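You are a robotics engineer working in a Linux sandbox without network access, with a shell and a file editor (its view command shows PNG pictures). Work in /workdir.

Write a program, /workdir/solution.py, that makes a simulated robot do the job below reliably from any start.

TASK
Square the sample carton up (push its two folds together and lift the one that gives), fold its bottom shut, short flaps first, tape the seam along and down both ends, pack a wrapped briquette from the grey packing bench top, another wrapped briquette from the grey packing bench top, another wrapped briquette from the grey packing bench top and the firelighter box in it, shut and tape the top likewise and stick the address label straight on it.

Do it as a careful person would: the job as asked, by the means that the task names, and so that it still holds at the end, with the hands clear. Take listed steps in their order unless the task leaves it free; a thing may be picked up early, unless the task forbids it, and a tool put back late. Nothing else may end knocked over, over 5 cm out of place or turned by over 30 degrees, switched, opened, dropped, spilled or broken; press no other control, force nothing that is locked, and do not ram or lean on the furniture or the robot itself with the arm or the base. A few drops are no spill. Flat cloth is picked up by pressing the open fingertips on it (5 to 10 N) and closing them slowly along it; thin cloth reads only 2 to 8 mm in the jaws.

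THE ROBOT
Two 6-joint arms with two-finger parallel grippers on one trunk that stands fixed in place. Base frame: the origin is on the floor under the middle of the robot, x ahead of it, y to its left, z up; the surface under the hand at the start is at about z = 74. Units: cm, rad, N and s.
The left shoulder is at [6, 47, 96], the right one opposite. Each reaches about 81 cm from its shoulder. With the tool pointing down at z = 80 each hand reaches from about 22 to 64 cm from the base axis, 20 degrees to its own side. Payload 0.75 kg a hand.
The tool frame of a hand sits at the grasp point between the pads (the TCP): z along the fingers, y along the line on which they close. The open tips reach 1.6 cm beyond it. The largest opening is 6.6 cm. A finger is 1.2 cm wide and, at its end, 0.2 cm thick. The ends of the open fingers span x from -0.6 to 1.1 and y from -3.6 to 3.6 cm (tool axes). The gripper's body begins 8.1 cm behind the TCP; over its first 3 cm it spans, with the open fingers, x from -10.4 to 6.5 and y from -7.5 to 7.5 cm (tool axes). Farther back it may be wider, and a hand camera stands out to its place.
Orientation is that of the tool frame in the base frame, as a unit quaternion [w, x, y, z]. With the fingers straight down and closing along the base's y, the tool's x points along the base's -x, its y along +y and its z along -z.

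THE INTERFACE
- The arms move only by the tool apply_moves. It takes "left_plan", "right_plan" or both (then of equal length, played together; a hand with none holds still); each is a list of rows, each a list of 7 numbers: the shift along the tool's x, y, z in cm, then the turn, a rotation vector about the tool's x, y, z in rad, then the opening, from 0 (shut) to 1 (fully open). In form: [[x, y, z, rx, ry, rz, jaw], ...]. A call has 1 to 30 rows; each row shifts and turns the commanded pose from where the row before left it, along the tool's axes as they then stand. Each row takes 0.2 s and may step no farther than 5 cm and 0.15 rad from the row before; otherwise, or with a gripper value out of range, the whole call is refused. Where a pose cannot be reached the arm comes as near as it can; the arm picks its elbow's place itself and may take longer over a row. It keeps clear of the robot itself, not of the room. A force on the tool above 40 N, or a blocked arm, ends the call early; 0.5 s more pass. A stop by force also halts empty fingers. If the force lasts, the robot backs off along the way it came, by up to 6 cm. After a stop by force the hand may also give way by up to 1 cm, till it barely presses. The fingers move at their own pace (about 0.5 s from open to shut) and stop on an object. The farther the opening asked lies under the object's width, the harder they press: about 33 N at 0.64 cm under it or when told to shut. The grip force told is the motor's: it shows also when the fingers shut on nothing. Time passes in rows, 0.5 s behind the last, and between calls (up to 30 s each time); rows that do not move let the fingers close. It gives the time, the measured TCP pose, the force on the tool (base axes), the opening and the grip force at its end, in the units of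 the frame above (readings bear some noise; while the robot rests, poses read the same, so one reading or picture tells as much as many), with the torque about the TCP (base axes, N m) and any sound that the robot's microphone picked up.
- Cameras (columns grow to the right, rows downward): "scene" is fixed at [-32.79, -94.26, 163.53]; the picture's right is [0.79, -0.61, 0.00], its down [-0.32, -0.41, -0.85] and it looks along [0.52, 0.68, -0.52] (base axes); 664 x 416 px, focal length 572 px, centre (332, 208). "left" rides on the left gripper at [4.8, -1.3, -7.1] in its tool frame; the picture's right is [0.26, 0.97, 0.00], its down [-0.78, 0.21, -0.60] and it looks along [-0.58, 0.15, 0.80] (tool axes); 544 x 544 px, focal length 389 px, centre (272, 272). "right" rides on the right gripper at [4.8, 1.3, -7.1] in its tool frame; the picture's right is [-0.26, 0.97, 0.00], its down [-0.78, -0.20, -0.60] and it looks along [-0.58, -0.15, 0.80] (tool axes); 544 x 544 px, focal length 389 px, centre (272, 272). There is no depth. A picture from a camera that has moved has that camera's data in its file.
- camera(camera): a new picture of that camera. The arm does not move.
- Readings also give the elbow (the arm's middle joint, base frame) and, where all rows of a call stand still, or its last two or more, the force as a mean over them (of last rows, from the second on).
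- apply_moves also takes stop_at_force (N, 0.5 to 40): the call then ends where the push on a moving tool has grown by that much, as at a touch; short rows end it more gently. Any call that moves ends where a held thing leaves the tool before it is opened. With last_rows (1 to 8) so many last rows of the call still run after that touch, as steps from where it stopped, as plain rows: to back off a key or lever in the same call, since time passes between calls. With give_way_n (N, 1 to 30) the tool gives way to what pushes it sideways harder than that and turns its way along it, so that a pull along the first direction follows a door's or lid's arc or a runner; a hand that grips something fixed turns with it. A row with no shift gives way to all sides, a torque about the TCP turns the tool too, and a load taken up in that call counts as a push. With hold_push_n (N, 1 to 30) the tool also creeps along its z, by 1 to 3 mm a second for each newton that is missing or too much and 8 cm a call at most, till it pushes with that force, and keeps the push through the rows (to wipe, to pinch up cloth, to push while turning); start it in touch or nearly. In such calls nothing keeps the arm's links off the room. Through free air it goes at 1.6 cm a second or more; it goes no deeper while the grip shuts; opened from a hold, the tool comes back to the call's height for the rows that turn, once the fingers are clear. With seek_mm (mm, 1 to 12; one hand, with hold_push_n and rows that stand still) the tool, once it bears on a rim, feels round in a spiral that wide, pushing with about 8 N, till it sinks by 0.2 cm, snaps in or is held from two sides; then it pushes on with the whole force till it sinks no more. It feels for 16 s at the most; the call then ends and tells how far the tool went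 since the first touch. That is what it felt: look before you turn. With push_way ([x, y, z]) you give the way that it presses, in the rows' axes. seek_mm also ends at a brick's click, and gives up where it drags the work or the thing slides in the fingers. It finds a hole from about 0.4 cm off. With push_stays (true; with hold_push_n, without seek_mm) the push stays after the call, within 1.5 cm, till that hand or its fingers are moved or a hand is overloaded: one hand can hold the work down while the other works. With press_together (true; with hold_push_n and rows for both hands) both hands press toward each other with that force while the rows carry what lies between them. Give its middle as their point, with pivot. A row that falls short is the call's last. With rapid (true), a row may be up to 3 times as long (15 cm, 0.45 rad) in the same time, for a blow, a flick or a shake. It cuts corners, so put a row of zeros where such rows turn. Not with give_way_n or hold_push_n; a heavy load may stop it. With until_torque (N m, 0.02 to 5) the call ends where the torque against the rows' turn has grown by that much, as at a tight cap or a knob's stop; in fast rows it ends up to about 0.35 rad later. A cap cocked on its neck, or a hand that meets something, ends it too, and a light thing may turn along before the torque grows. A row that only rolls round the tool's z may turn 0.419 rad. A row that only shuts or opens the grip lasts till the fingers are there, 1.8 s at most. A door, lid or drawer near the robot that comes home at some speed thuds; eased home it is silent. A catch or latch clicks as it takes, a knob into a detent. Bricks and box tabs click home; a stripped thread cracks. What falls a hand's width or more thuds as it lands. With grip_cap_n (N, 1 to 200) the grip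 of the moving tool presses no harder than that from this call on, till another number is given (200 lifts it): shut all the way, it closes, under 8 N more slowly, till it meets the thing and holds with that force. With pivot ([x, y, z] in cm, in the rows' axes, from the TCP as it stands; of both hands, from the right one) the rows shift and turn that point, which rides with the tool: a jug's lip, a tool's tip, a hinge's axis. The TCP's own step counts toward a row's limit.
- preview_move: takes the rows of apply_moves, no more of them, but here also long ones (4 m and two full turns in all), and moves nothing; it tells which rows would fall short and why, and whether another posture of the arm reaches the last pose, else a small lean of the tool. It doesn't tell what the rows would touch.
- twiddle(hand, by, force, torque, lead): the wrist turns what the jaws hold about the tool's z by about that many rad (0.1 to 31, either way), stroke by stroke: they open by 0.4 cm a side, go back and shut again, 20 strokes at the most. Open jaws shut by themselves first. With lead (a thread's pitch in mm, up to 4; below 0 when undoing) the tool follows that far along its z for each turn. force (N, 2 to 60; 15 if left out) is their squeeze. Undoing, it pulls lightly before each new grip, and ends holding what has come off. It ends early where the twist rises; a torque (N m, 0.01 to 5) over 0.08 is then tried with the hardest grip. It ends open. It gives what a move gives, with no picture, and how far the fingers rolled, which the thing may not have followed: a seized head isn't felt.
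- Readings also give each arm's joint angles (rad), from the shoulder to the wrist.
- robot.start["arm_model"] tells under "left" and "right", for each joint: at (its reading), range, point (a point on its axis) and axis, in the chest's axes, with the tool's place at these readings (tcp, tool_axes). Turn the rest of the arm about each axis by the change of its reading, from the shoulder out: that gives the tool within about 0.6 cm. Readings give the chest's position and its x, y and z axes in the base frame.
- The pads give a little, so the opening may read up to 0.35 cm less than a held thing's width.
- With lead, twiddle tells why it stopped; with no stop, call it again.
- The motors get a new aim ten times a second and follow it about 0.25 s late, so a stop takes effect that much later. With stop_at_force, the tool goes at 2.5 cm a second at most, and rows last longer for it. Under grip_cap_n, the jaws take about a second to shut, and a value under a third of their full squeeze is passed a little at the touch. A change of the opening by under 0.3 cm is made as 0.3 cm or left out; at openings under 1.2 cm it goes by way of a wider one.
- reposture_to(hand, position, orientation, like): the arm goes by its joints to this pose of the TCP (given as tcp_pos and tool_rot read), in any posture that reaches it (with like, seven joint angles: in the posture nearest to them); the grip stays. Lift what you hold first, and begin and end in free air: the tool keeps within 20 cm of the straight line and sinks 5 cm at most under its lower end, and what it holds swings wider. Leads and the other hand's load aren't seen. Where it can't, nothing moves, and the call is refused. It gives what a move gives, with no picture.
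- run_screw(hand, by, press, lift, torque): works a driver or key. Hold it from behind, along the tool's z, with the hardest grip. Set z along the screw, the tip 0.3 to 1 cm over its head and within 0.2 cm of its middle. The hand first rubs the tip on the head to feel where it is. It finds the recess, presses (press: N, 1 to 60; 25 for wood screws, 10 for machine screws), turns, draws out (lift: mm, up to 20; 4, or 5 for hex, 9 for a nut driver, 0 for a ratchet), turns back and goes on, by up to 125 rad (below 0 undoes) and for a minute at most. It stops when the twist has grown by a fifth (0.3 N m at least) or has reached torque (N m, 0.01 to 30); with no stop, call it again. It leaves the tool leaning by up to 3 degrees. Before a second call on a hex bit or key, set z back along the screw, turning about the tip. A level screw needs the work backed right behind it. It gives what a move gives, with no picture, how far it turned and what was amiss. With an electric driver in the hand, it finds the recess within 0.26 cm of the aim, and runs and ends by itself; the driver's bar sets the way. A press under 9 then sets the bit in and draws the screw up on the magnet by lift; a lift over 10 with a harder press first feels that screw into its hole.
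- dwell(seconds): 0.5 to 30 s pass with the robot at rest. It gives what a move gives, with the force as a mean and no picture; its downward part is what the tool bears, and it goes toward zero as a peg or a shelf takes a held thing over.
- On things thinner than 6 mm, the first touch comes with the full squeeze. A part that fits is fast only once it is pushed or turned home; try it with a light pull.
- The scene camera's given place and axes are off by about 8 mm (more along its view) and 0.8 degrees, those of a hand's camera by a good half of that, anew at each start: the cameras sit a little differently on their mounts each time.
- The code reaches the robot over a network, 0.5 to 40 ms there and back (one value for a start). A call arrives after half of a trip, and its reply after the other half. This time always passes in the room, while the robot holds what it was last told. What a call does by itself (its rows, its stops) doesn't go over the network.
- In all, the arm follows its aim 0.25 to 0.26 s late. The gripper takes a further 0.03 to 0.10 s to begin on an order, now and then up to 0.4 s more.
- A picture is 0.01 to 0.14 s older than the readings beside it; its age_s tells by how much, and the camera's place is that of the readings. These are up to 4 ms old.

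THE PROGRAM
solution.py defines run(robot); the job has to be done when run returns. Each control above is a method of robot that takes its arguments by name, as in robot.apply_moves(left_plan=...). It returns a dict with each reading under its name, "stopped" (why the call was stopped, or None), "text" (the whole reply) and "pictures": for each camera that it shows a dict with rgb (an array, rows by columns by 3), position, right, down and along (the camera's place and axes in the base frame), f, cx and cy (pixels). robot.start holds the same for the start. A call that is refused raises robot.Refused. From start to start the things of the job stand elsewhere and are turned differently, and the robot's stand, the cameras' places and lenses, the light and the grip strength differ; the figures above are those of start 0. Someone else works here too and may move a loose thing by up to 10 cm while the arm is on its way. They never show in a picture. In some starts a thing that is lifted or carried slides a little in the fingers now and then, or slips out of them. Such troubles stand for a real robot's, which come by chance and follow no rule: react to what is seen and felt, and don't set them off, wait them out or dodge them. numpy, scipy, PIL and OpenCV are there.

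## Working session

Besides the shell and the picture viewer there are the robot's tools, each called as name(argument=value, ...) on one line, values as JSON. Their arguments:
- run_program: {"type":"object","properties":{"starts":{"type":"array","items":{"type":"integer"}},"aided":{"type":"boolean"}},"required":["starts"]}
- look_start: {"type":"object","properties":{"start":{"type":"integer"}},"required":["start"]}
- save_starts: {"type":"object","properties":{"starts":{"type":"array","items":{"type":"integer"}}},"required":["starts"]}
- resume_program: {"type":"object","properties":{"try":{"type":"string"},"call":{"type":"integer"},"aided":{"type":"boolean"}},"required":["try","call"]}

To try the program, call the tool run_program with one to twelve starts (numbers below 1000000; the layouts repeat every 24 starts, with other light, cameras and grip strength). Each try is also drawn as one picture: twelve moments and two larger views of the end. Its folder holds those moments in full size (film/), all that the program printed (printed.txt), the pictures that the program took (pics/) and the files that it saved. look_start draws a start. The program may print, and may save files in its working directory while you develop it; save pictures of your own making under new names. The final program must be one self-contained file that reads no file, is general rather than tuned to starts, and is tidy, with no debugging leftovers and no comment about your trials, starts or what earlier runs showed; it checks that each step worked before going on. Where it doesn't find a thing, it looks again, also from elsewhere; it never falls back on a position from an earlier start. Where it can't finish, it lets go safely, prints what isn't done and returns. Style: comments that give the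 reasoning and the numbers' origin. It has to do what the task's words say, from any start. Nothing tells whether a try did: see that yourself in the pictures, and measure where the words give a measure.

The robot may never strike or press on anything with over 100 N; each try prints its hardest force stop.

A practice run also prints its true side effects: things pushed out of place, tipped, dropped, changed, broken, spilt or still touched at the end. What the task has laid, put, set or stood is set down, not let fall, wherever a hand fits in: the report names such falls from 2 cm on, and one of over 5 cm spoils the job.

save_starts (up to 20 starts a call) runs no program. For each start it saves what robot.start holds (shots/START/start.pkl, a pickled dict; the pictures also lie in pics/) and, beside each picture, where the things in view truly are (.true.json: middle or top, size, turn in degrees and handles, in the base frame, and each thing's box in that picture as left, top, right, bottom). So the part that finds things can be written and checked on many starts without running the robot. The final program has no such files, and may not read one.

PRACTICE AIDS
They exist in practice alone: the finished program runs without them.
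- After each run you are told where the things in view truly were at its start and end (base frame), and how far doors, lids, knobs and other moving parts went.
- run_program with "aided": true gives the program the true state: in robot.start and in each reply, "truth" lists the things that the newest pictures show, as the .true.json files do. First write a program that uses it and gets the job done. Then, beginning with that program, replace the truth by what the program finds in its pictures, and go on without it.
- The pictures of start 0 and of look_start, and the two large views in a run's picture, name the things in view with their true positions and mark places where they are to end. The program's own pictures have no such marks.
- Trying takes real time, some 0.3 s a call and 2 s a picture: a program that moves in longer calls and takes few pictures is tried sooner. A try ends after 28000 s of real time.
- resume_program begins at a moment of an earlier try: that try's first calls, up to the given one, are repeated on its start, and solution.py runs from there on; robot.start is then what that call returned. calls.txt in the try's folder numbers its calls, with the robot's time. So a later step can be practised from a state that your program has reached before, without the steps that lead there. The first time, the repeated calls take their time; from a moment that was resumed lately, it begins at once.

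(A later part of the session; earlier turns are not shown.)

```bash
cd /workdir && cat src2/i_hand.py src2/h_ways.py
```

```text
# ----------------------------------------------------------------------------------------------
# Picking things up and setting them down
# ----------------------------------------------------------------------------------------------

def holds(degrees, along, roll, gap):
    """Aims on a briquette or the box, both ways round: leaning along it, off its middle, rolled."""
    return [Aim(Pose(R=about(X, roll)) @ Pose((side * along, 0, .7), lean(side * X, degrees)), gap)
            for side in (1, -1)]


def all_holds(name, leans, rolls):
    """Where the fully open jaws have no room, 1.4 cm more than the thing's width must do."""
    return [hold for gap in (OPEN, KINDS[name].width + 1.4) for roll in rolls for grasp in leans
            for hold in holds(*grasp, roll, gap)]


def twisted(hold, degrees):
    return Aim(hold.pose @ Pose(R=about(Z, degrees)), hold.gap)


def grasp_way(pose, hold):
    return [Aim((pose @ hold.pose).back(off), hold.gap) for off in (7, 0)]


class Handler(Looker):
    def __init__(self, robot):
        super().__init__(robot)
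        self.held = {}  # for each hand that holds a thing: its name, the hold, where it came from
        self.gun_fell = False
        self.gun_swings = False  # whether the grip has proved too weak to lift the gun level

    def burden(self, hand, name=None, hold=None):
        """Count a thing in with a hand's hull, or with no name take it off."""
        spheres = np.zeros((0, 4)) if name is None else KINDS[name].spheres
        centres = (hold.pose if hold else Pose()).inv() @ spheres[:, :3]
        self.arms[hand].load = np.column_stack([centres, spheres[:, 3]])

    def fits(self, hand, name, pose, hold, room=.4):
        """Whether the hand has room to take a thing at this pose, or to let go of it."""
        ways = {hand: grasp_way(pose, hold)}
        return self.rate(ways, room, ignore=(name,), poke=("bench",))[0] > room

    def check_hold(self, hand):
        name = self.held[hand][0]
        width = KINDS[name].width  # a box that has fallen on its side is 2.9 cm wide
        if not min(width, 2.9) - .7 < self.opening(hand) < width + .7:
            raise Trouble(f"the {name} is not in the hand")

    def lifting_way(self, name, pose, hold):
        def tipped_first(aside, turn):  # so its weight bears on one pad, and cannot swing it
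            way = tipping_way(pose, hold, -65, -aside * Y, turn)
            return {"left": way + [way[-1] + 8 * Z]}

        if name == "tape gun" and self.gun_swings:
            return self.plan("tip the tape gun", itertools.product((0, 3, 6), (20, 40, 0)),
                             tipped_first, 1, -1, touch=("bench",))["left"]
        return grasp_way(pose, Aim(hold.pose))[::-1]

    def pick(self, hand, name, hold):
        kind, pose = KINDS[name], self.things[name]
        self.begin({hand: grasp_way(pose, hold)})
        self.wait(.5)
        now, share = kind.refine([self.shoot(hand)], pose.p, bearing(pose.x))
        if share < .3 or norm(now.p - pose.p) > 2.2:
            raise Trouble(f"the {name} is no longer where it was")
        self.go(step=1.5, rest=2, **{hand: grasp_way(now, hold)})
        self.held[hand] = name, hold, now
        self.grip(hand, 0)
        self.check_hold(hand)
        self.note(name, None)
        self.burden(hand, name, hold)
        self.go(step=1, **{hand: self.lifting_way(name, now, hold)})
        self.check_hold(hand)

    def let_go(self, hand, spare):
        """Open by just so much, lest a finger push the thing or its neighbours."""
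        name = self.held.pop(hand)[0]
        self.burden(hand)
        self.grip(hand, min(KINDS[name].width + spare, OPEN))

    def put(self, hand, pose):
        name, hold, _ = self.held[hand]
        self.follow({hand: self.lifting_way(name, pose + .1 * Z, hold)[::-1]}, step=1.2, rest=2)
        self.check_hold(hand)
        self.let_go(hand, 1.4)
        self.note(name, pose)
        self.go(**{hand: self.aim(hand).back(7)})

    def places(self, name, near, keep_out):
        """Free places for a thing, the nearest first, well inside the bench since it may roll."""
        free = self.usable & (MAP[..., 0] > self.front + 2.5) & away_from(self.boxes(name) + keep_out, 4.6)
        cells = MAP[::3, ::3][(free & (MAP[..., 0] > self.front + 6))[::3, ::3]]
        for p in cells[np.argsort(norm(cells - near * vec(1, 1, 0)))]:
            for degrees in (-30, 0, -60, 30):
                ends = np.int32((p + np.outer((-1, 1), 4 * heading(degrees)) - MAP[0, 0]) / CELL + .5)
                if (ends[:, :2] < free.shape).all() and free[ends[:, 0], ends[:, 1]].all():
                    yield flat(p, degrees, KINDS[name].z)

    def shift(self, name, places):
        """Move a thing to the first of the places at which one of the hands can set it down."""
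        options = all_holds(name, ((0, 0), (15, 0), (30, 0), (15, -3), (15, 3)), (0, 10, -10, 20, -20, 30, -30))
        for room in (.5, .1, -.3):  # the hull is a little larger than the hand
            grasps = [(hand, hold) for hand in HANDS for hold in itertools.islice(
                (hold for hold in options if self.fits(hand, name, self.things[name], hold, room)), 6)]
            if grasps:
                break
        for place in places if grasps else ():
            for (hand, hold), pose in itertools.product(grasps, (place, place @ Pose(R=about(Z, 180)))):
                if norm((pose.p - self.arms[hand].shoulder)[:2]) < 58 and self.fits(hand, name, pose, hold, room):
                    self.pick(hand, name, hold)
                    return self.put(hand, pose)
        raise Trouble(f"there is no room to move the {name}")

    def nearer_hand(self, name):
        return "left" if name in self.things and self.things[name].p[1] > 0 else "right"

    def recover(self):
        """After trouble: stop pressing, put back what is held, and get the hands clear."""
        for hand in HANDS:
            self.settle(hand)
        for hand, (name, hold, origin) in list(self.held.items()):
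            try:
                self.check_hold(hand)
            except Trouble:  # it will be looked for under the hand
                self.let_go(hand, OPEN)
                lost = self.where(hand) @ hold.pose.inv()
                self.note(name, flat(lost.p, bearing(lost.x), origin.p[2]))
                self.gun_fell |= name == "tape gun"
            else:
                self.put(hand, origin)
        for hand in HANDS:
            self.retreat(hand)


# ----------------------------------------------------------------------------------------------
# Ways of the hands on the carton. All angles are in degrees.
# ----------------------------------------------------------------------------------------------

BALL = FINGER[0, :3] * vec(1, 0, 1)  # the middle of the shut fingertips' round end
TOE, HEEL = vec(-.3, 0, 1.6), vec(.8, 0, 1.6)  # the tips' edges; the heel is on the camera's side


def lean(toward, degrees):
    """Tool axes with the fingers leaning from straight down, and the camera underneath."""
    return axes(toward * sin(degrees) - Z * cos(degrees), y=np.cross(Z, toward))


def poke(point, toward, degrees, roll, force=(0, 0, 0)):
    """The aim that has the shut fingertips at a point.

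    Hard presses are made with the tips edge-on: pressed flatwise, a thin tip catches in the card.
    """
    return Aim(placed(lean(heading(toward), degrees) @ about(Z, roll), BALL, point), 0, force)


def squaring_ways(carton, right_lean):
    """Each hand sets both fingertips against a fold; the right fold is the one that gives.

    The fingers taper by 20 degrees. Leaning by more, the left ones bear on the lower layer of card
    and leave the upper one free to rise. The creases keep only a little over half of a bend, so
    the carton is then rocked onto its lower crease and pushed on to its stop at 135 degrees.
    Each stage is the skew, then (along, up, lean) for each hand.
    """
    def rocked(skew, rock, left, right, spare=.2):
        return (skew, (LENGTH * (cos(rock) - .5) + spare, LENGTH * sin(rock) + .2, left),
                (-LENGTH / 2 - WIDTH * cos(skew - rock) - spare, WIDTH * sin(skew - rock) - .7, right))

    fold, up = LENGTH / 2 + WIDTH / 2 * cos(carton.skew), max(WIDTH * sin(carton.skew) - .7, -.2)
    stop = (fold + .6, -.15, 0)
    stages = [(180, (fold + .9, 5, 0), (-fold - 1.2, up + 5, 0)), (180, stop, (-fold - 1.2, up, 0)),
              (5, stop, (-16, -.2, 0)), (20, stop, (-14.9, 6, 0)), (36, stop, (-13.9, 9.5, 0)),
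              rocked(53, 8, 30, 18), rocked(80, 18, 40, 30), rocked(100, 23, 48, 35),
              rocked(116, 26, 48, 35), rocked(126, 36, 50, 40),
              *[rocked(90 + rock, rock, 52, 45) for rock in (44, 51, 41, 25)],
              rocked(100, 10, 50, 40), rocked(92, 2, 50, 40, 2.5), rocked(98, 8, 50, 40, 4)]
    stages = [stage for stage in stages if stage[0] > 1.3 * carton.skew]
    if carton.skew > 40:  # half open already: it has to be squeezed before it can be rocked
        stages.insert(2, rocked(carton.skew + 12, 0, 30, 18))
    middle, x = flat(carton.pose.p, 0).p + .35 * Z, carton.pose.x
    return {hand: [Aim(placed(lean(-side * x, max(tilt, first)), TOE,
                              middle + along * x + up * Z), OPEN)
                   for along, up, tilt in (stage[side] for stage in stages)]
            for hand, side, first in zip(HANDS, (1, -1), (24, right_lean))}


def turning_way(carton, goal, degrees, hand, spin_, first, last):
    """One hand's part in lifting the carton between its short walls and rolling it to `goal`.

    The open fingertips press with 10 N, enough for the packed carton's 4.5 N. They stand `spin_`
    round from the walls' level, and rock on the wall from the `first` slope to the `last`, which
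    keeps the hand above the bench at both ends.
    """
    side, start, up = 1 if hand == "left" else -1, carton.pose, about(X, spin_) @ Z
    rest, outline = rotvec(goal.R @ (start.R @ about(X, degrees)).T), carton.at(Pose()).points()

    def hold(pose, t, out=0.0, force=0):
        slope = first + (last - first) * t
        R = axes(-side * X * cos(slope) - up * sin(slope), x=-up)
        on_wall = placed(R, TOE if slope > 0 else HEEL, side * (LENGTH / 2 + BOARD + out) * X)
        return Aim(pose @ on_wall, OPEN, -side * force * pose.x)

    way = [hold(start, 0, 2.5), hold(start, 0), hold(start, 0, force=10)]
    for t in np.linspace(0, 1, max(abs(degrees) // 15, 2) + 1):
        pose = Pose(start.p + (goal.p - start.p) * t, rot(rest * t) @ start.R @ about(X, degrees * t))
        lift = BENCH + 1.7 - (pose @ outline)[:, 2].min()
        if abs(degrees) > 90:  # the gripper's mount swings through underneath
            lift = max(lift, BENCH + 14 * min(1, 1.5 - t) - pose.p[2])
        way.append(hold(pose + lift * Z, t, force=10))
    return way + [hold(goal, 1, force=10), hold(goal, 1), hold(goal, 1, 2.5)]


def short_flap_way(carton, i, most, roll):
    """Push a short flap in, halfway up, and follow it back. The hand steepens as the flap dips."""
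    inward = bearing(carton.wall(i)[0].y)
    way = [poke(carton.flap(carton.up, i, a) @ (0, -.8, 4), inward, np.interp(a, (0, most), (50, 151 - most)), roll)
           for a in (-25, 0, 20, 45, 70, 90, 101, most, 101, 90, 70, 50)]
    return way + [way[-1].pose.back(4) + 3 * Z]


def crease_way(carton, i, way_round, stages):
    """The jaws astride a short wall, the inner one on its flap. Stages: (inward, up, opening).

    Leaning by 11 degrees lifts the gripper's mount over the long flap.
    """
    frame = carton.wall(i)[0]
    R = axes(-Z, y=way_round * frame.y) @ about(Y, -11)
    crease = frame.p + SHORT_HINGE * Z - 1.6 * unit(R[:, 0] * vec(1, 1, 0))
    return [Aim(placed(R, (TOE + HEEL) / 2, crease + inward * frame.y + up * Z), gap)
            for inward, up, gap in stages]


def hook(carton, i, way, degrees, slant, roll, force=0):
    """The shut fingers lie over a long flap's edge to draw it in (way 1) or out (-1).

    They meet an upright flap with their slope, so that part of the force goes down into the bench
    and the light carton does not slide. `slant` turns them in that slope's plane.
    """
    ahead, bent = way * carton.wall(i)[0].y, way * degrees
    slope = min(np.interp(bent, (-24, 0, 50, 90), (20, 38, 38, 22)), 38 if way > 0 else 25)
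    tilt, between = slope - 20, max(slope - bent, 0)  # the fingers taper by 20 degrees
    R = about(ahead * cos(slope) - Z * sin(slope), slant) @ lean(-ahead, tilt) @ about(Z, roll)
    flap = carton.flap(carton.up, i, degrees)
    off = .65 + (FLAP - 5.8) * math.tan(math.radians(min(between, 52)))
    point = flap @ (0, -BOARD / 2 - way * off, 5.8) - 5.5 * carton.pose.x  # where both hands reach
    return Aim(placed(R, BALL, point), 0, force * (way * flap.y * cos(between) - flap.z * sin(between)))


def hook_way(carton, i, goal, slant, roll):
    now, way = carton.flaps[carton.up][i], np.sign(goal)
    aims = [hook(carton, i, way, a, slant, roll) for a in np.linspace(now, goal, 9)]
    behind = aims[0].pose - 1.8 * way * carton.wall(i)[0].y
    return [Aim(behind + 4 * Z, 0), behind, *aims, aims[-1].pose + 8 * Z]


def pinch_way(carton, i, degrees, height, roll):
    """The jaws take a long flap, opposite to where `hook` meets the other one, and press it down."""
    flap, x = carton.flap(carton.up, i), carton.pose.x
    R = axes(x * sin(degrees) - flap.z * cos(degrees), y=np.cross(flap.z, x)) @ about(Z, roll)
    return [Aim(placed(R, BALL, flap @ (0, -BOARD / 2, height + up) - 5.5 * x), gap, -force * Z)
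            for up, gap, force in ((5, 4, 0), (0, 4, 0), (0, 4, 0), *[(0, 0, 0)] * 4, (0, 0, 20))]


def packing_ways(lid, n, hold, way_round):
    """The goods go side by side across the floor, which leaves the short flaps room to dip.

    Upright, the gripper's rail fits only over the middle 6 cm. So the two ends are filled first,
    with the hand rolled. Stages: (along, up from the bench, roll).
    """
    along, up, roll = ((7.8, 3.2, 33), (-7.8, 3.2, -33), (3.1, 2.6, 8), (-2.4, 2.3, -4))[n]
    part = .7 if n < 2 else 1
    stages = [(part * along, 20, part * roll), (part * along, up + 3.6, part * roll),
              *[(along, up + more, roll) for more in (2.4, 1.2, 0)]]
    return {"left": [Aim(lid @ Pose((along, 0, up - 2 * LID), about(Y, -roll) @ about(Z, way_round)) @ hold.pose, 0)
                     for along, up, roll in stages]}


# The gun is held across the handle, next to its head, which is as near as the fingers get to its
# weight (3.5 N). The roller's radius is 1.15 cm.
GUN_HOLD = Aim(Pose((6, 0, 1), lean(-X, -3)), 5.5)
GUN_ROLLER, GUN_MIDDLE = vec(23.1, -3.7, 0), vec(11.5, 1, 0)
# The roller's tracks, as (along the seam, above its height on the lid, the gun's tilt ahead, force
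# along, force up). Tape sticks from about 5 N on. Unrolling it makes the roller trail by over 1 cm,
# so it is lifted well past each edge before it presses again. Each leg ends with such a new press.
END = LENGTH / 2 + BOARD + 1.15
READY = ((9, 7, 28, 0, 0),)
TO_FAR_WALL = ((10, 0, 15, 1.5, -7), (13.5, 0, 18, 1.5, -2), (14.5, .5, 30, 1, 0), (14, .5, 72, 1, 0),
               (13.6, -2.9, 75, 0, -1), (END, -2.9, 75, 0, -1), (END, -2.9, 75, -5.5, -1))
TACK = (((8, 3.5, 35, 0, 0), (-1, 4, 25, 0, 0), (-1, 0, 25, 0, 0), (-1, 0, 25, 0, -7)), TO_FAR_WALL)
STRIP = (((8, 3.5, 35, 0, 0), (0, 4, 25, 0, 0), (-13, 5, -5, 0, 0), (-14.7, 4, -35, 0, 0), (-14.2, -6.1, -35, 0, 0), (-END, -6.1, -35, 0, 0),
          (-END, -6.1, -35, 5.5, 0)),
         ((-END, -1.6, -35, 5.5, 1), (-12.6, -1.6, -35, 0, 1), (-12.8, 1.6, -20, 0, 1), (-9.3, 1.3, 5, 1, 0),
          (-9.3, 0, 5, 1, 0), (-9.3, 0, 5, 1, -7)), TO_FAR_WALL)
TAIL = -5.9  # the roller's height that gives the leaflet's 5 cm of tape down the far wall
AWAY = ((16, TAIL, 45, 0, 0), (20, 9, 45, 0, 0))


def tipping_way(gun, hold, degrees, shift, turn):
    """Roll the gun about its handle while the bench bears its head, and slide and turn it."""
    level = rotvec(axes(gun.x * vec(1, 1, 0), x=Z) @ axes(gun.x, x=Z).T)
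    return [resting(Pose(gun.p + t * shift,
                         about(Z, t * turn) @ rot(t * level) @ gun.R @ about(X, t * degrees))) @ hold.pose
            for t in np.linspace(0, 1, 7)]


def gun_way(lid, in_hand, track):
    """The left hand's way for a track of the roller; in_hand is the gun's pose in the tool frame."""
    way = []
    for along, up, tilt, push, lift in track:
        gun = placed(about(lid.y, tilt) @ axes(lid.y, x=-Z), GUN_ROLLER, lid @ (along, 0, up + 1.15))
        tool = gun @ in_hand.inv()
        aim = Aim(tool, 0, push * lid.x + lift * Z, in_hand @ GUN_ROLLER)
        aim.push += Aim(tool, 0, 3.5 * Z, in_hand @ GUN_MIDDLE).push
        # The pads twist by 3.5 degrees for each N m.
        aim.pose = tool.turned(about(lid.y, .035 * aim.push[3:] @ lid.y), tool.p)
        way.append(aim)
    return way


def nip(label, way_round, swing, along=0.0, up=0.0, slope=20, gap=None):
    """The fingertips above and below a label's pose, 1 cm in from its end.

    `swing` turns the hand in the plane of its pads, which makes no difference to the label.
    """
    R = axes(label.x * cos(slope) - Z * sin(slope), y=way_round * Z) @ about(Y, way_round * swing)
    return Aim(placed(R, (TOE + HEEL) / 2, label @ (along - 4.7, 0, up)), gap)


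def peeling_way(*how):
    return [nip(*how, -2.5, 1.1, 24, 3), nip(*how, 0, 0, 23),
            *[nip(*how, *at, gap=0) for at in ((0, 2.5), (-1, 4), (-3, 6), (-5, 9))]]


def laying_way(*how):
    """The label hangs by 34 degrees, so its far end sticks first; the hand swings down round that."""
    return [*[nip(*how, *at, gap=0) for at in
              ((1.7, 10), (1.7, 6.5), (1.5, 5), (.7, 3.5, 22), (.2, 2, 25), (0, 1, 27))],
            *[nip(*how, *at, 27, 1.2) for at in ((0, 1.3), (-5.3, 1.3), (-6, 5))]]
```

```bash
cd /workdir && cat src2/c_bot.py src2/z_dev.py; cat m mk.py
```

```text
# ----------------------------------------------------------------------------------------------
# Both arms: checked moves among the known things
# ----------------------------------------------------------------------------------------------

# The robot's own plate (front edge and top triangulated from hand pictures), the arms' feet on
# it, and the camera pole.
PLATE = 17.7
ROBOT_BODY = [block(Pose(), (-30, -62, 70), (PLATE, 62, 83.6)),
              block(Pose(), (-2, 39, 83), (14, 55, 93)), block(Pose(), (-2, -55, 83), (14, -39, 93)),
              block(Pose(), (1, 42, 93), (11, 52, 101)), block(Pose(), (1, -52, 93), (11, -42, 101)),
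              block(Pose(), (-30, -8, 83), (-6, 8, 170))]


class Mover:
    def __init__(self, robot):
        self.robot, self.reply = robot, robot.start
        self.arms = {hand: Arm(hand) for hand in HANDS}
        self.world = {"bench": [block(Pose(), (0, -150, 0), (150, 150, BENCH))], "robot": ROBOT_BODY}
        self.heard = ""  # the sounds of the last move
        self.random = np.random.default_rng(0)

    # -- readings

    def joints(self, hand):
        return np.delete(np.array(self.reply[hand + "_joint angles"], float), 2)

    def where(self, hand):
        return self.arms[hand].tool(self.joints(hand))

    def aim(self, hand):
        return self.arms[hand].tool()

    def opening(self, hand):
        return self.reply[hand + "_finger_gap"]

    # -- commands

    def settle(self, hand, q=None, push=np.zeros(6)):
        """Send the arm to q (or where it is) by an absolute command, so that its aim is known."""
        arm = self.arms[hand]
        q = self.joints(hand) if q is None else q
        command = q - arm.sag(q, push)
        pose = arm.tool(command, true=False)
        x, y, z, w = Rotation.from_matrix(pose.R).as_quat()
        with contextlib.suppress(self.robot.Refused):  # then it is as near there as it can come
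            self.reply = self.robot.reposture_to(hand=hand, position=pose.p.tolist(),
                                                 orientation=[w, x, y, z],
                                                 like=np.insert(command, 2, 0).tolist())
        arm.q, arm.push, arm.sent, arm.trend = q, push, pose, np.zeros(6)

    def play(self, paths, rest=0):
        """Run {hand: (joint rows, gaps, pushes)} and then `rest` still rows."""
        first, count = 0, max(len(path[0]) for path in paths.values()) + rest
        self.heard = ""
        while first < count:
            plans = {}
            for hand, (Q, gaps, pushes) in paths.items():
                arm, rows = self.arms[hand], []
                for i in np.minimum(np.arange(first, min(first + 30, count)), len(Q) - 1):
                    arm.trend = np.clip(arm.trend + (Q[i] - arm.q) / .003, -1, 1)
                    arm.q, arm.gap, arm.push = Q[i], float(gaps[i]), pushes[i]
                    command = arm.q - arm.sag(arm.q, arm.push) + DEAD_BAND * arm.trend
                    pose = arm.tool(command, true=False)
                    row, arm.sent = arm.sent.inv() @ pose, pose
                    rows.append([*row.p.tolist(), *rotvec(row.R).tolist(), arm.gap / OPEN])
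                plans[hand + "_plan"] = rows
            self.reply = self.robot.apply_moves(**plans)
            self.heard += str(self.reply.get("heard", ""))
            if self.reply["stopped"]:
                for hand, arm in self.arms.items():  # a stop makes both aim where they stand
                    arm.q, arm.push = self.joints(hand), np.zeros(6)
                    arm.sent = arm.tool(arm.q - arm.sag(arm.q), true=False)
                raise Trouble(self.reply["stopped"])
            # The robot gives up on a row that rolls a nearly straight wrist. Going there by the
            # joints gets past it.
            short = [re.search(r"\d+", str(note)) for key, note in self.reply.items()
                     if "out of reach" in key]
            first += int(short[0].group()) + 1 if short else 30
            for hand, (Q, _, pushes) in paths.items() if short else ():
                i = min(first, len(Q)) - 1
                self.settle(hand, Q[i], pushes[i])

    def aims(self, hand, way):
        """A way may be a pose, an aim or a list of them; a gap holds till the next is given."""
        gap, full = self.arms[hand].gap, []
        for point in way if isinstance(way, list) else [way]:
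            point = copy.copy(point) if isinstance(point, Aim) else Aim(point)
            gap = point.gap = gap if point.gap is None else point.gap
            full.append(point)
        return full

    def go(self, step=2.0, turn=0.1, rest=0, **ways):
        """Move in straight lines through the given aims, `step` cm and `turn` rad a row."""
        for hand, way in ways.items():
            ways[hand] = self.aims(hand, self.aim(hand)) + self.aims(hand, way)
            ways[hand][0].push = self.arms[hand].push
        paths, cuts = {}, 1
        for hand, (P, R, gaps, pushes) in interpolate(ways, step, turn).items():
            Q = self.arms[hand].solve(P, R, self.arms[hand].q[3])
            if joint_room(Q[1:]) < -0.2:
                raise Trouble(f"the {hand} arm cannot reach along its way")
            paths[hand] = np.clip(Q, JOINT_LOW + .01, JOINT_HIGH - .01), gaps, pushes
            cuts = np.maximum(cuts, np.ceil(np.abs(np.diff(Q, axis=0)).max(1) / .2))
        times = np.r_[0, np.cumsum(cuts)]  # no joint is to turn by more than 0.2 rad in a row
        self.play({hand: [interp1d(times, column, axis=0)(np.arange(1, times[-1] + 1))
                          for column in path] for hand, path in paths.items()}, rest)

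    def grip(self, hand, gap):
        arm = self.arms[hand]
        self.play({hand: ([arm.q], [gap], [arm.push])}, rest=3)
        return self.opening(hand)

    def lag(self, hand):
        return self.aim(hand).p - self.where(hand).p

    def needed_force(self, hand, most):
        """The force that the hand should be told to exert, to make good most of its lag."""
        arm = self.arms[hand]
        give = [arm.tool(arm.q + arm.sag(arm.q) - arm.sag(arm.q, np.r_[newton, 0, 0, 0])).p - arm.tool().p
                for newton in (X, Y, Z)]
        # 0.15 cm/N is added, so that friction does not call for much force where the arm is stiff.
        force = arm.push[:3] + .8 * np.linalg.solve(give + .15 * np.eye(3), self.lag(hand))
        return force * most / max(norm(force), most)

    # -- planning

    def hull(self, hand, Q=None, gaps=None):
        arm = self.arms[hand]
        gaps = self.opening(hand) if gaps is None or len(arm.load) else gaps
        return arm.spheres(arm.q if Q is None else Q, gaps)

    def clearance(self, hull, other=None, touch=(), poke=(), ignore=()):
        """For each row, the room round an arm.

        Fingers and load may meet the things in `touch`, the fingertips alone those in `poke`.
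        """
        centres, radii = hull
        room, n = np.full(len(centres), 99.0), np.arange(len(radii))
        for name, boxes in self.world.items():
            if name not in ignore:
                part = ((n >= FINGERS) & (n < ARM) if name in touch else
                        (n != 0) & (n != len(FINGER)) if name in poke else n)
                wide = radii + 1.7 * (name == "robot") * (n < ARM)  # it keeps that far from itself
                room = np.minimum(room, (box_distance(centres[:, part], boxes) - wide[part]).min(1))
        if other is not None:
            apart = norm(centres[:, :, None] - other[0][:, None]) - radii[:, None] - other[1]
            room = np.minimum(room, apart.min((1, 2)) - 1)  # the robot keeps about 1 cm itself
        return room

    def rate(self, ways, beat=-99.0, **kinds):
        """Least room (cm) along ways that are played together, and the joint angles along them.

        A joint's room counts as 1 cm for each 0.05 rad. Of equally good postures the one nearer
        to the present one wins. Ways that cannot `beat` a given room are not looked at in full.
        """
        rows = interpolate({hand: self.aims(hand, way) for hand, way in ways.items()}, 2.5, .2)
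        room, paths = 99.0, {}
        for hand, (P, R, *_) in rows.items():
            arm = self.arms[hand]
            both = [arm.solve(P, R, flip=flip) for flip in (1, -1)]
            paths[hand] = max(both, key=lambda Q: min(joint_room(Q), .2) - .003 * norm(Q[0] - arm.q))
            room = min(room, 20 * joint_room(paths[hand]), wrist_room(paths[hand]))
        other = None
        for hand, Q in paths.items():
            if room > beat:
                hull = self.hull(hand, Q, rows[hand][2])
                room, other = min(room, self.clearance(hull, other, **kinds).min()), hull
        return room, paths

    def roomiest(self, options, make, enough=1.5, need=0.0, **kinds):
        """The first option whose ways, make(*option), have enough room, or else the roomiest.

        Gives the room and the option, which is None if none has what is needed.
        """
        most, best = need, None
        for option in options:
            room = self.rate(make(*option), beat=most, **kinds)[0]
            if room > most:
                most, best = room, option
            if room >= enough:
                break
        return most, best

    def choose(self, what, *args, **kinds):
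        best = self.roomiest(*args, **kinds)[1]
        if best is None:
            raise Trouble(f"there is no room to {what}")
        return best

    def plan(self, what, options, make, *limits, **kinds):
        return make(*self.choose(what, options, make, *limits, **kinds))

    @contextlib.contextmanager
    def keeping_out(self, *boxes):
        self.world["kept free"] = list(boxes)
        try:
            yield
        finally:
            del self.world["kept free"]

    def choose_pair(self, what, options, make, enough=1.5, need=0.0, **kinds):
        """An option for each hand's way, make(hand, *option), such that the two go together."""
        options = list(options)
        good = [sorted(options, key=lambda o: -min(enough, self.rate({hand: make(hand, *o)}, need,
                                                                     **kinds)[0]))[:5]
                for hand in HANDS]
        pair = self.choose(what, itertools.product(*good),
                           lambda *two: {hand: make(hand, *o) for hand, o in zip(HANDS, two)},
                           enough, need, **kinds)
        return dict(zip(HANDS, pair))

    def route(self, hand, goal, gap, margin):
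        """Postures from here to the goal, joined by clear straight lines in joint space."""
        start, other = self.arms[hand].q, self.hull(OTHER[hand])
        ends = np.array([start, goal])
        tight = self.clearance(self.hull(hand, ends, gap), other) - .15

        def clear(a, b):
            Q = np.linspace(a, b, int(norm((b - a) * vec(55, 55, 45, 18, 25, 14)) / 2) + 2)
            # The robot is given poses, so it cannot be told to roll a straight wrist.
            if np.abs(Q[:, 4]).min() < .15 and abs(b[3] - a[3]) > abs(b[4] - a[4]) + .05:
                return False
            # Near its ends a route need only be as clear as they are.
            need = np.minimum(margin, (tight + 4 * norm(Q[:, None] - ends)).min(1))
            return bool((self.clearance(self.hull(hand, Q, gap), other) >= need).all())

        if clear(start, goal):
            return [start, goal]
        trees = [[start]], [[goal]]  # each entry is a route from that tree's root
        for n in range(500):
            # Detours begin small and lean upward (shoulder back), where the free air is.
            spread = min(1, .15 + n / 100)
            via = start + self.random.uniform() * (goal - start)
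            via += spread * self.random.normal((0, -.4, -.2, 0, 0, 0), (.4, .35, .4, .8, .7, .8))
            via = np.clip(via, JOINT_LOW + vec(1.2, .5, .5, .1, .1, .1), JOINT_HIGH - .1)
            joined = []
            for tree in trees:
                for branch in sorted(tree, key=lambda b: norm(b[-1] - via) + .2 * len(b))[:2]:
                    if clear(branch[-1], via):
                        tree.append(branch + [via])
                        joined.append(branch)
                        break
            if len(joined) == 2:
                points, k = joined[0] + [via] + joined[1][::-1], 1
                while k < len(points) - 1:
                    if clear(points[k - 1], points[k + 1]):
                        del points[k]
                    else:
                        k += 1
                return points
        return None

    def travel(self, hand, goal, gap=None):
        """Go through free air to a posture, easing in and out so that the arm does not swing."""
        arm = self.arms[hand]
        gap = arm.gap if gap is None else gap
        margin = 4.5 if len(arm.load) else 2.5  # a load may have turned in the fingers
        route, rows = functools.partial(self.route, hand, goal, max(gap, self.opening(hand))), []
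        points = route(margin) or route(1)
        if not points:
            raise Trouble(f"the {hand} arm finds no clear way")
            P, R = arm.chain(np.linspace(a, b, 21))[:2]
            turn = Rotation.from_matrix(R[:-1].transpose(0, 2, 1) @ R[1:]).magnitude().max()
            n = max(20 * norm(np.diff(P, axis=0)).max() / 4, 20 * turn / .125,
                    np.abs(b - a).max() / .15)  # within a row's 5 cm and 0.15 rad
            steps = np.r_[.4, np.ones(math.ceil(max(n - .8, 0))), .4]
            rows += [a + (b - a) * t for t in np.cumsum(steps) / steps.sum()]
        self.play({hand: (rows, [gap] * len(rows), np.zeros((len(rows), 6)))})
        if np.abs(self.joints(hand) - goal).max() > .05:
            self.settle(hand, goal)

    def retreat(self, hand):
        """Draw a hand straight out of a tight place, the way that gains most room."""
        here, other = self.aim(hand), self.hull(OTHER[hand])
        if self.clearance(self.hull(hand), other)[0] < 1:
            def gain(shift):
                path = self.arms[hand].solve(here.p + np.outer((.2, .5, 1), shift),
                                             np.array([here.R] * 3), self.arms[hand].q[3])
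                room = self.clearance(self.hull(hand, path), other)
                return np.minimum(room, 2).sum() + min(0, 200 * joint_room(path))

            ways = [-here.z, Z, Z - here.z, self.arms[hand].shoulder - here.p] + [Z + heading(b) for b in range(0, 360, 60)]
            self.go(**{hand: here + max(5 * unit(ways), key=gain)})

    def park(self, hand):
        self.retreat(hand)
        self.travel(hand, vec(.25, -.3, 1.75, 0, 1.65, 0))  # high up, before its own shoulder

    def begin(self, ways):
        """Bring the hands to the first poses of their ways. An idle hand makes way."""
        paths = self.rate(ways, beat=99)[1]

        def room(hand):
            path = paths[hand] if len(ways) == 1 else paths[hand][0]
            return self.clearance(self.hull(hand, path), self.hull(OTHER[hand]), ignore=self.world).min()

        for n, hand in enumerate(sorted(ways, key=room, reverse=True)):
            if n == 0 and room(hand) < 4 and not self.arms[OTHER[hand]].push.any():
                self.park(OTHER[hand])
            self.retreat(hand)
            self.travel(hand, paths[hand][0], self.aims(hand, ways[hand])[0].gap)

    def follow(self, ways, **how):
        self.begin(ways)
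        self.go(**{hand: way[1:] for hand, way in ways.items()}, **how)

    def wait(self, seconds):
        self.reply = self.robot.dwell(seconds=seconds)


# ---- development hooks (never part of the final file)
import pickle, time, copy
np.set_printoptions(precision=2, suppress=True, linewidth=170)
import builtins,os
def print(*a,**k):
    if os.path.exists('/workdir/d2.py') and os.getcwd().startswith('/workdir') and 'runs' not in os.getcwd() and not LIVE: return builtins.print(*a,**k)
    with open('out.txt','a') as f: builtins.print(*a,file=f)
LIVE=[]
def plain(o):
    if isinstance(o,Pose): return ('Pose',o.p,o.R)
    if type(o).__name__ in globals() and hasattr(o,'__dict__') and type(o).__module__==Pose.__module__: return ('Obj',type(o).__name__,plain(o.__dict__))
    if isinstance(o,dict): return {k:plain(v) for k,v in o.items()}
    if isinstance(o,(list,tuple)): return type(o)(plain(v) for v in o)
    return copy.deepcopy(o)
def unplain(o):
    if isinstance(o,tuple) and len(o)==3 and isinstance(o[0],str):
        if o[0]=='Pose': return Pose(o[1],o[2])
        if o[0]=='Obj':
            x=object.__new__(globals()[o[1]]);x.__dict__.update(unplain(o[2]));return x
    if isinstance(o,dict): return {k:unplain(v) for k,v in o.items()}
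    if isinstance(o,(list,tuple)): return type(o)(unplain(v) for v in o)
    return o
class Spy:
    def __init__(s,robot):
        s._r=robot;s.start=robot.start;s.Refused=robot.Refused;s.n=0;s.log=[];s.pics=[];s.states={};s.job=None;s.truth={};s.verbose=True
        s.take(robot.start)
    def take(s,r):
        s.fresh={}
        for t in r.get('truth') or []: s.fresh.setdefault(t['name'].replace('sample carton ',''),t)
        s.truth.update(s.fresh)
    def __getattr__(s,name):
        def call(**kw):
            r=getattr(s._r,name)(**kw);s.n+=1;j=s.job
            s.states[s.n]=plain({k:v for k,v in j.__dict__.items() if k not in("roll_gun",'robot','reply','views','shots')})
            if name=='camera':
                pic=dict(r['pictures'][kw['camera']]);s.take(r)
                pic.update(cam=kw['camera'],n=s.n,truth=r.get('truth'),read={k:v for k,v in j.reply.items() if k not in('pictures','truth','text','arm_model')});s.pics.append(pic)
            else:
                s.log.append((s.n,name,{k:v for k,v in r.items() if k not in('pictures','truth','text')}))
                extra={k:v for k,v in r.items() if not k.startswith(('left_','right_','chest')) and k not in('t','text','truth','pictures','stopped') and 'allow' not in k and 'stop' not in k}
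                for h in HANDS:
                    if h+'_plan' in kw and (s.verbose or r['stopped'] or extra):
                        a=j.arms[h];m=a.tool(np.delete(r[h+'_joint angles'],2));c=a.tool()
                        print(f'#{s.n} {h[0]}',c.p.round(1),'d',(m.p-c.p).round(1),'r%.1f'%np.degrees(norm(rotvec(m.R.T@c.R))),'F',np.round(r[h+'_ft_force']),'g',r[h+'_finger_gap'],(r['stopped'] or '')[:90],extra or '')
                if name=='reposture_to' and s.n>2: print(f'#{s.n} reposture',kw['hand'],np.array(j.reply[kw['hand']+'_joint angles'])-kw['like'])
            return r
        return call
def angles(j,*cams):
    s=j.robot;T={}
    for c in cams: s.camera(camera=c);T.update(s.fresh)
    if not cams: T=s.fresh
    s.last=T
    d={''.join(w[0] for w in k.split()[:2]):t['now'] for k,t in T.items() if 'now' in t}
    w=d.pop('bw',None);w=None if w is None else round(180-w,1);w=d.pop('lw',w);w=d.pop('rw',w)
    print('   #%d wall'%s.n,w,' '.join(f'{k}={v:.0f}' for k,v in sorted(d.items(),key=lambda kv:kv[0][::-1])),*[(t.get('centre',t.get('top')),t.get('yaw'),t.get('tilt')) for k,t in T.items() if k in('sample carton',)])
STATE=None
def run(robot):
    LIVE.append(1);spy=Spy(robot);j=spy.job=globals().get('Job',Mover)(spy)
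    try:
        if STATE:
            spy.n=STATE[0];j.__dict__.update(unplain(STATE[1]))
            for a in j.arms.values(): a.__dict__.setdefault('push',np.zeros(6))
            if 'left_tcp_pos' not in j.reply: j.reply=spy.dwell(seconds=.5)
        main(j)
    except BaseException:
        import traceback;print(traceback.format_exc());raise
    finally: pickle.dump(dict(log=spy.log,pics=spy.pics,states=spy.states),open('log.pkl','wb'))
def usecal(j,st=18):
    C={18:(([.12,.1,-.3,.07,.72,2.3],[.14,.03,-.18]),([.39,.06,.18,-1.08,-.07,1.4],[.13,-.1,-.18]))}[st]
    for h,c in zip(HANDS,C): j.arms[h].offset=np.radians(c[0]);j.arms[h].shift=vec(*c[1])
#!/bin/bash
cd /workdir; python3 mk.py exp/dv.py exp/o.py "$@"
import sys,pickle,glob,os
# mk.py [final] exp/x.py [run[:start] call]
a=sys.argv[1:];files=[x for x in a if x.endswith('.py')];rest=[x for x in a if not x.endswith('.py') and x!='final']
src=sorted(glob.glob('/workdir/src2/*.py'))
if 'final' in a: src=[s for s in src if 'z_dev' not in s]
t=''.join(open(f).read() for f in src)+''.join('\n'+open(f).read() for f in files)
if rest:
    r=rest[0].split(':');d=glob.glob(f'/workdir/runs/{int(r[0]):03d}_start{r[1] if len(r)>1 else "*"}')[0]
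    st=pickle.load(open(d+'/log.pkl','rb'))['states'][int(rest[1])]
    t+=f'\nSTATE=pickle.loads({pickle.dumps((int(rest[1]),st))!r})\n'
open('/workdir/solution.py','w').write(t)
```

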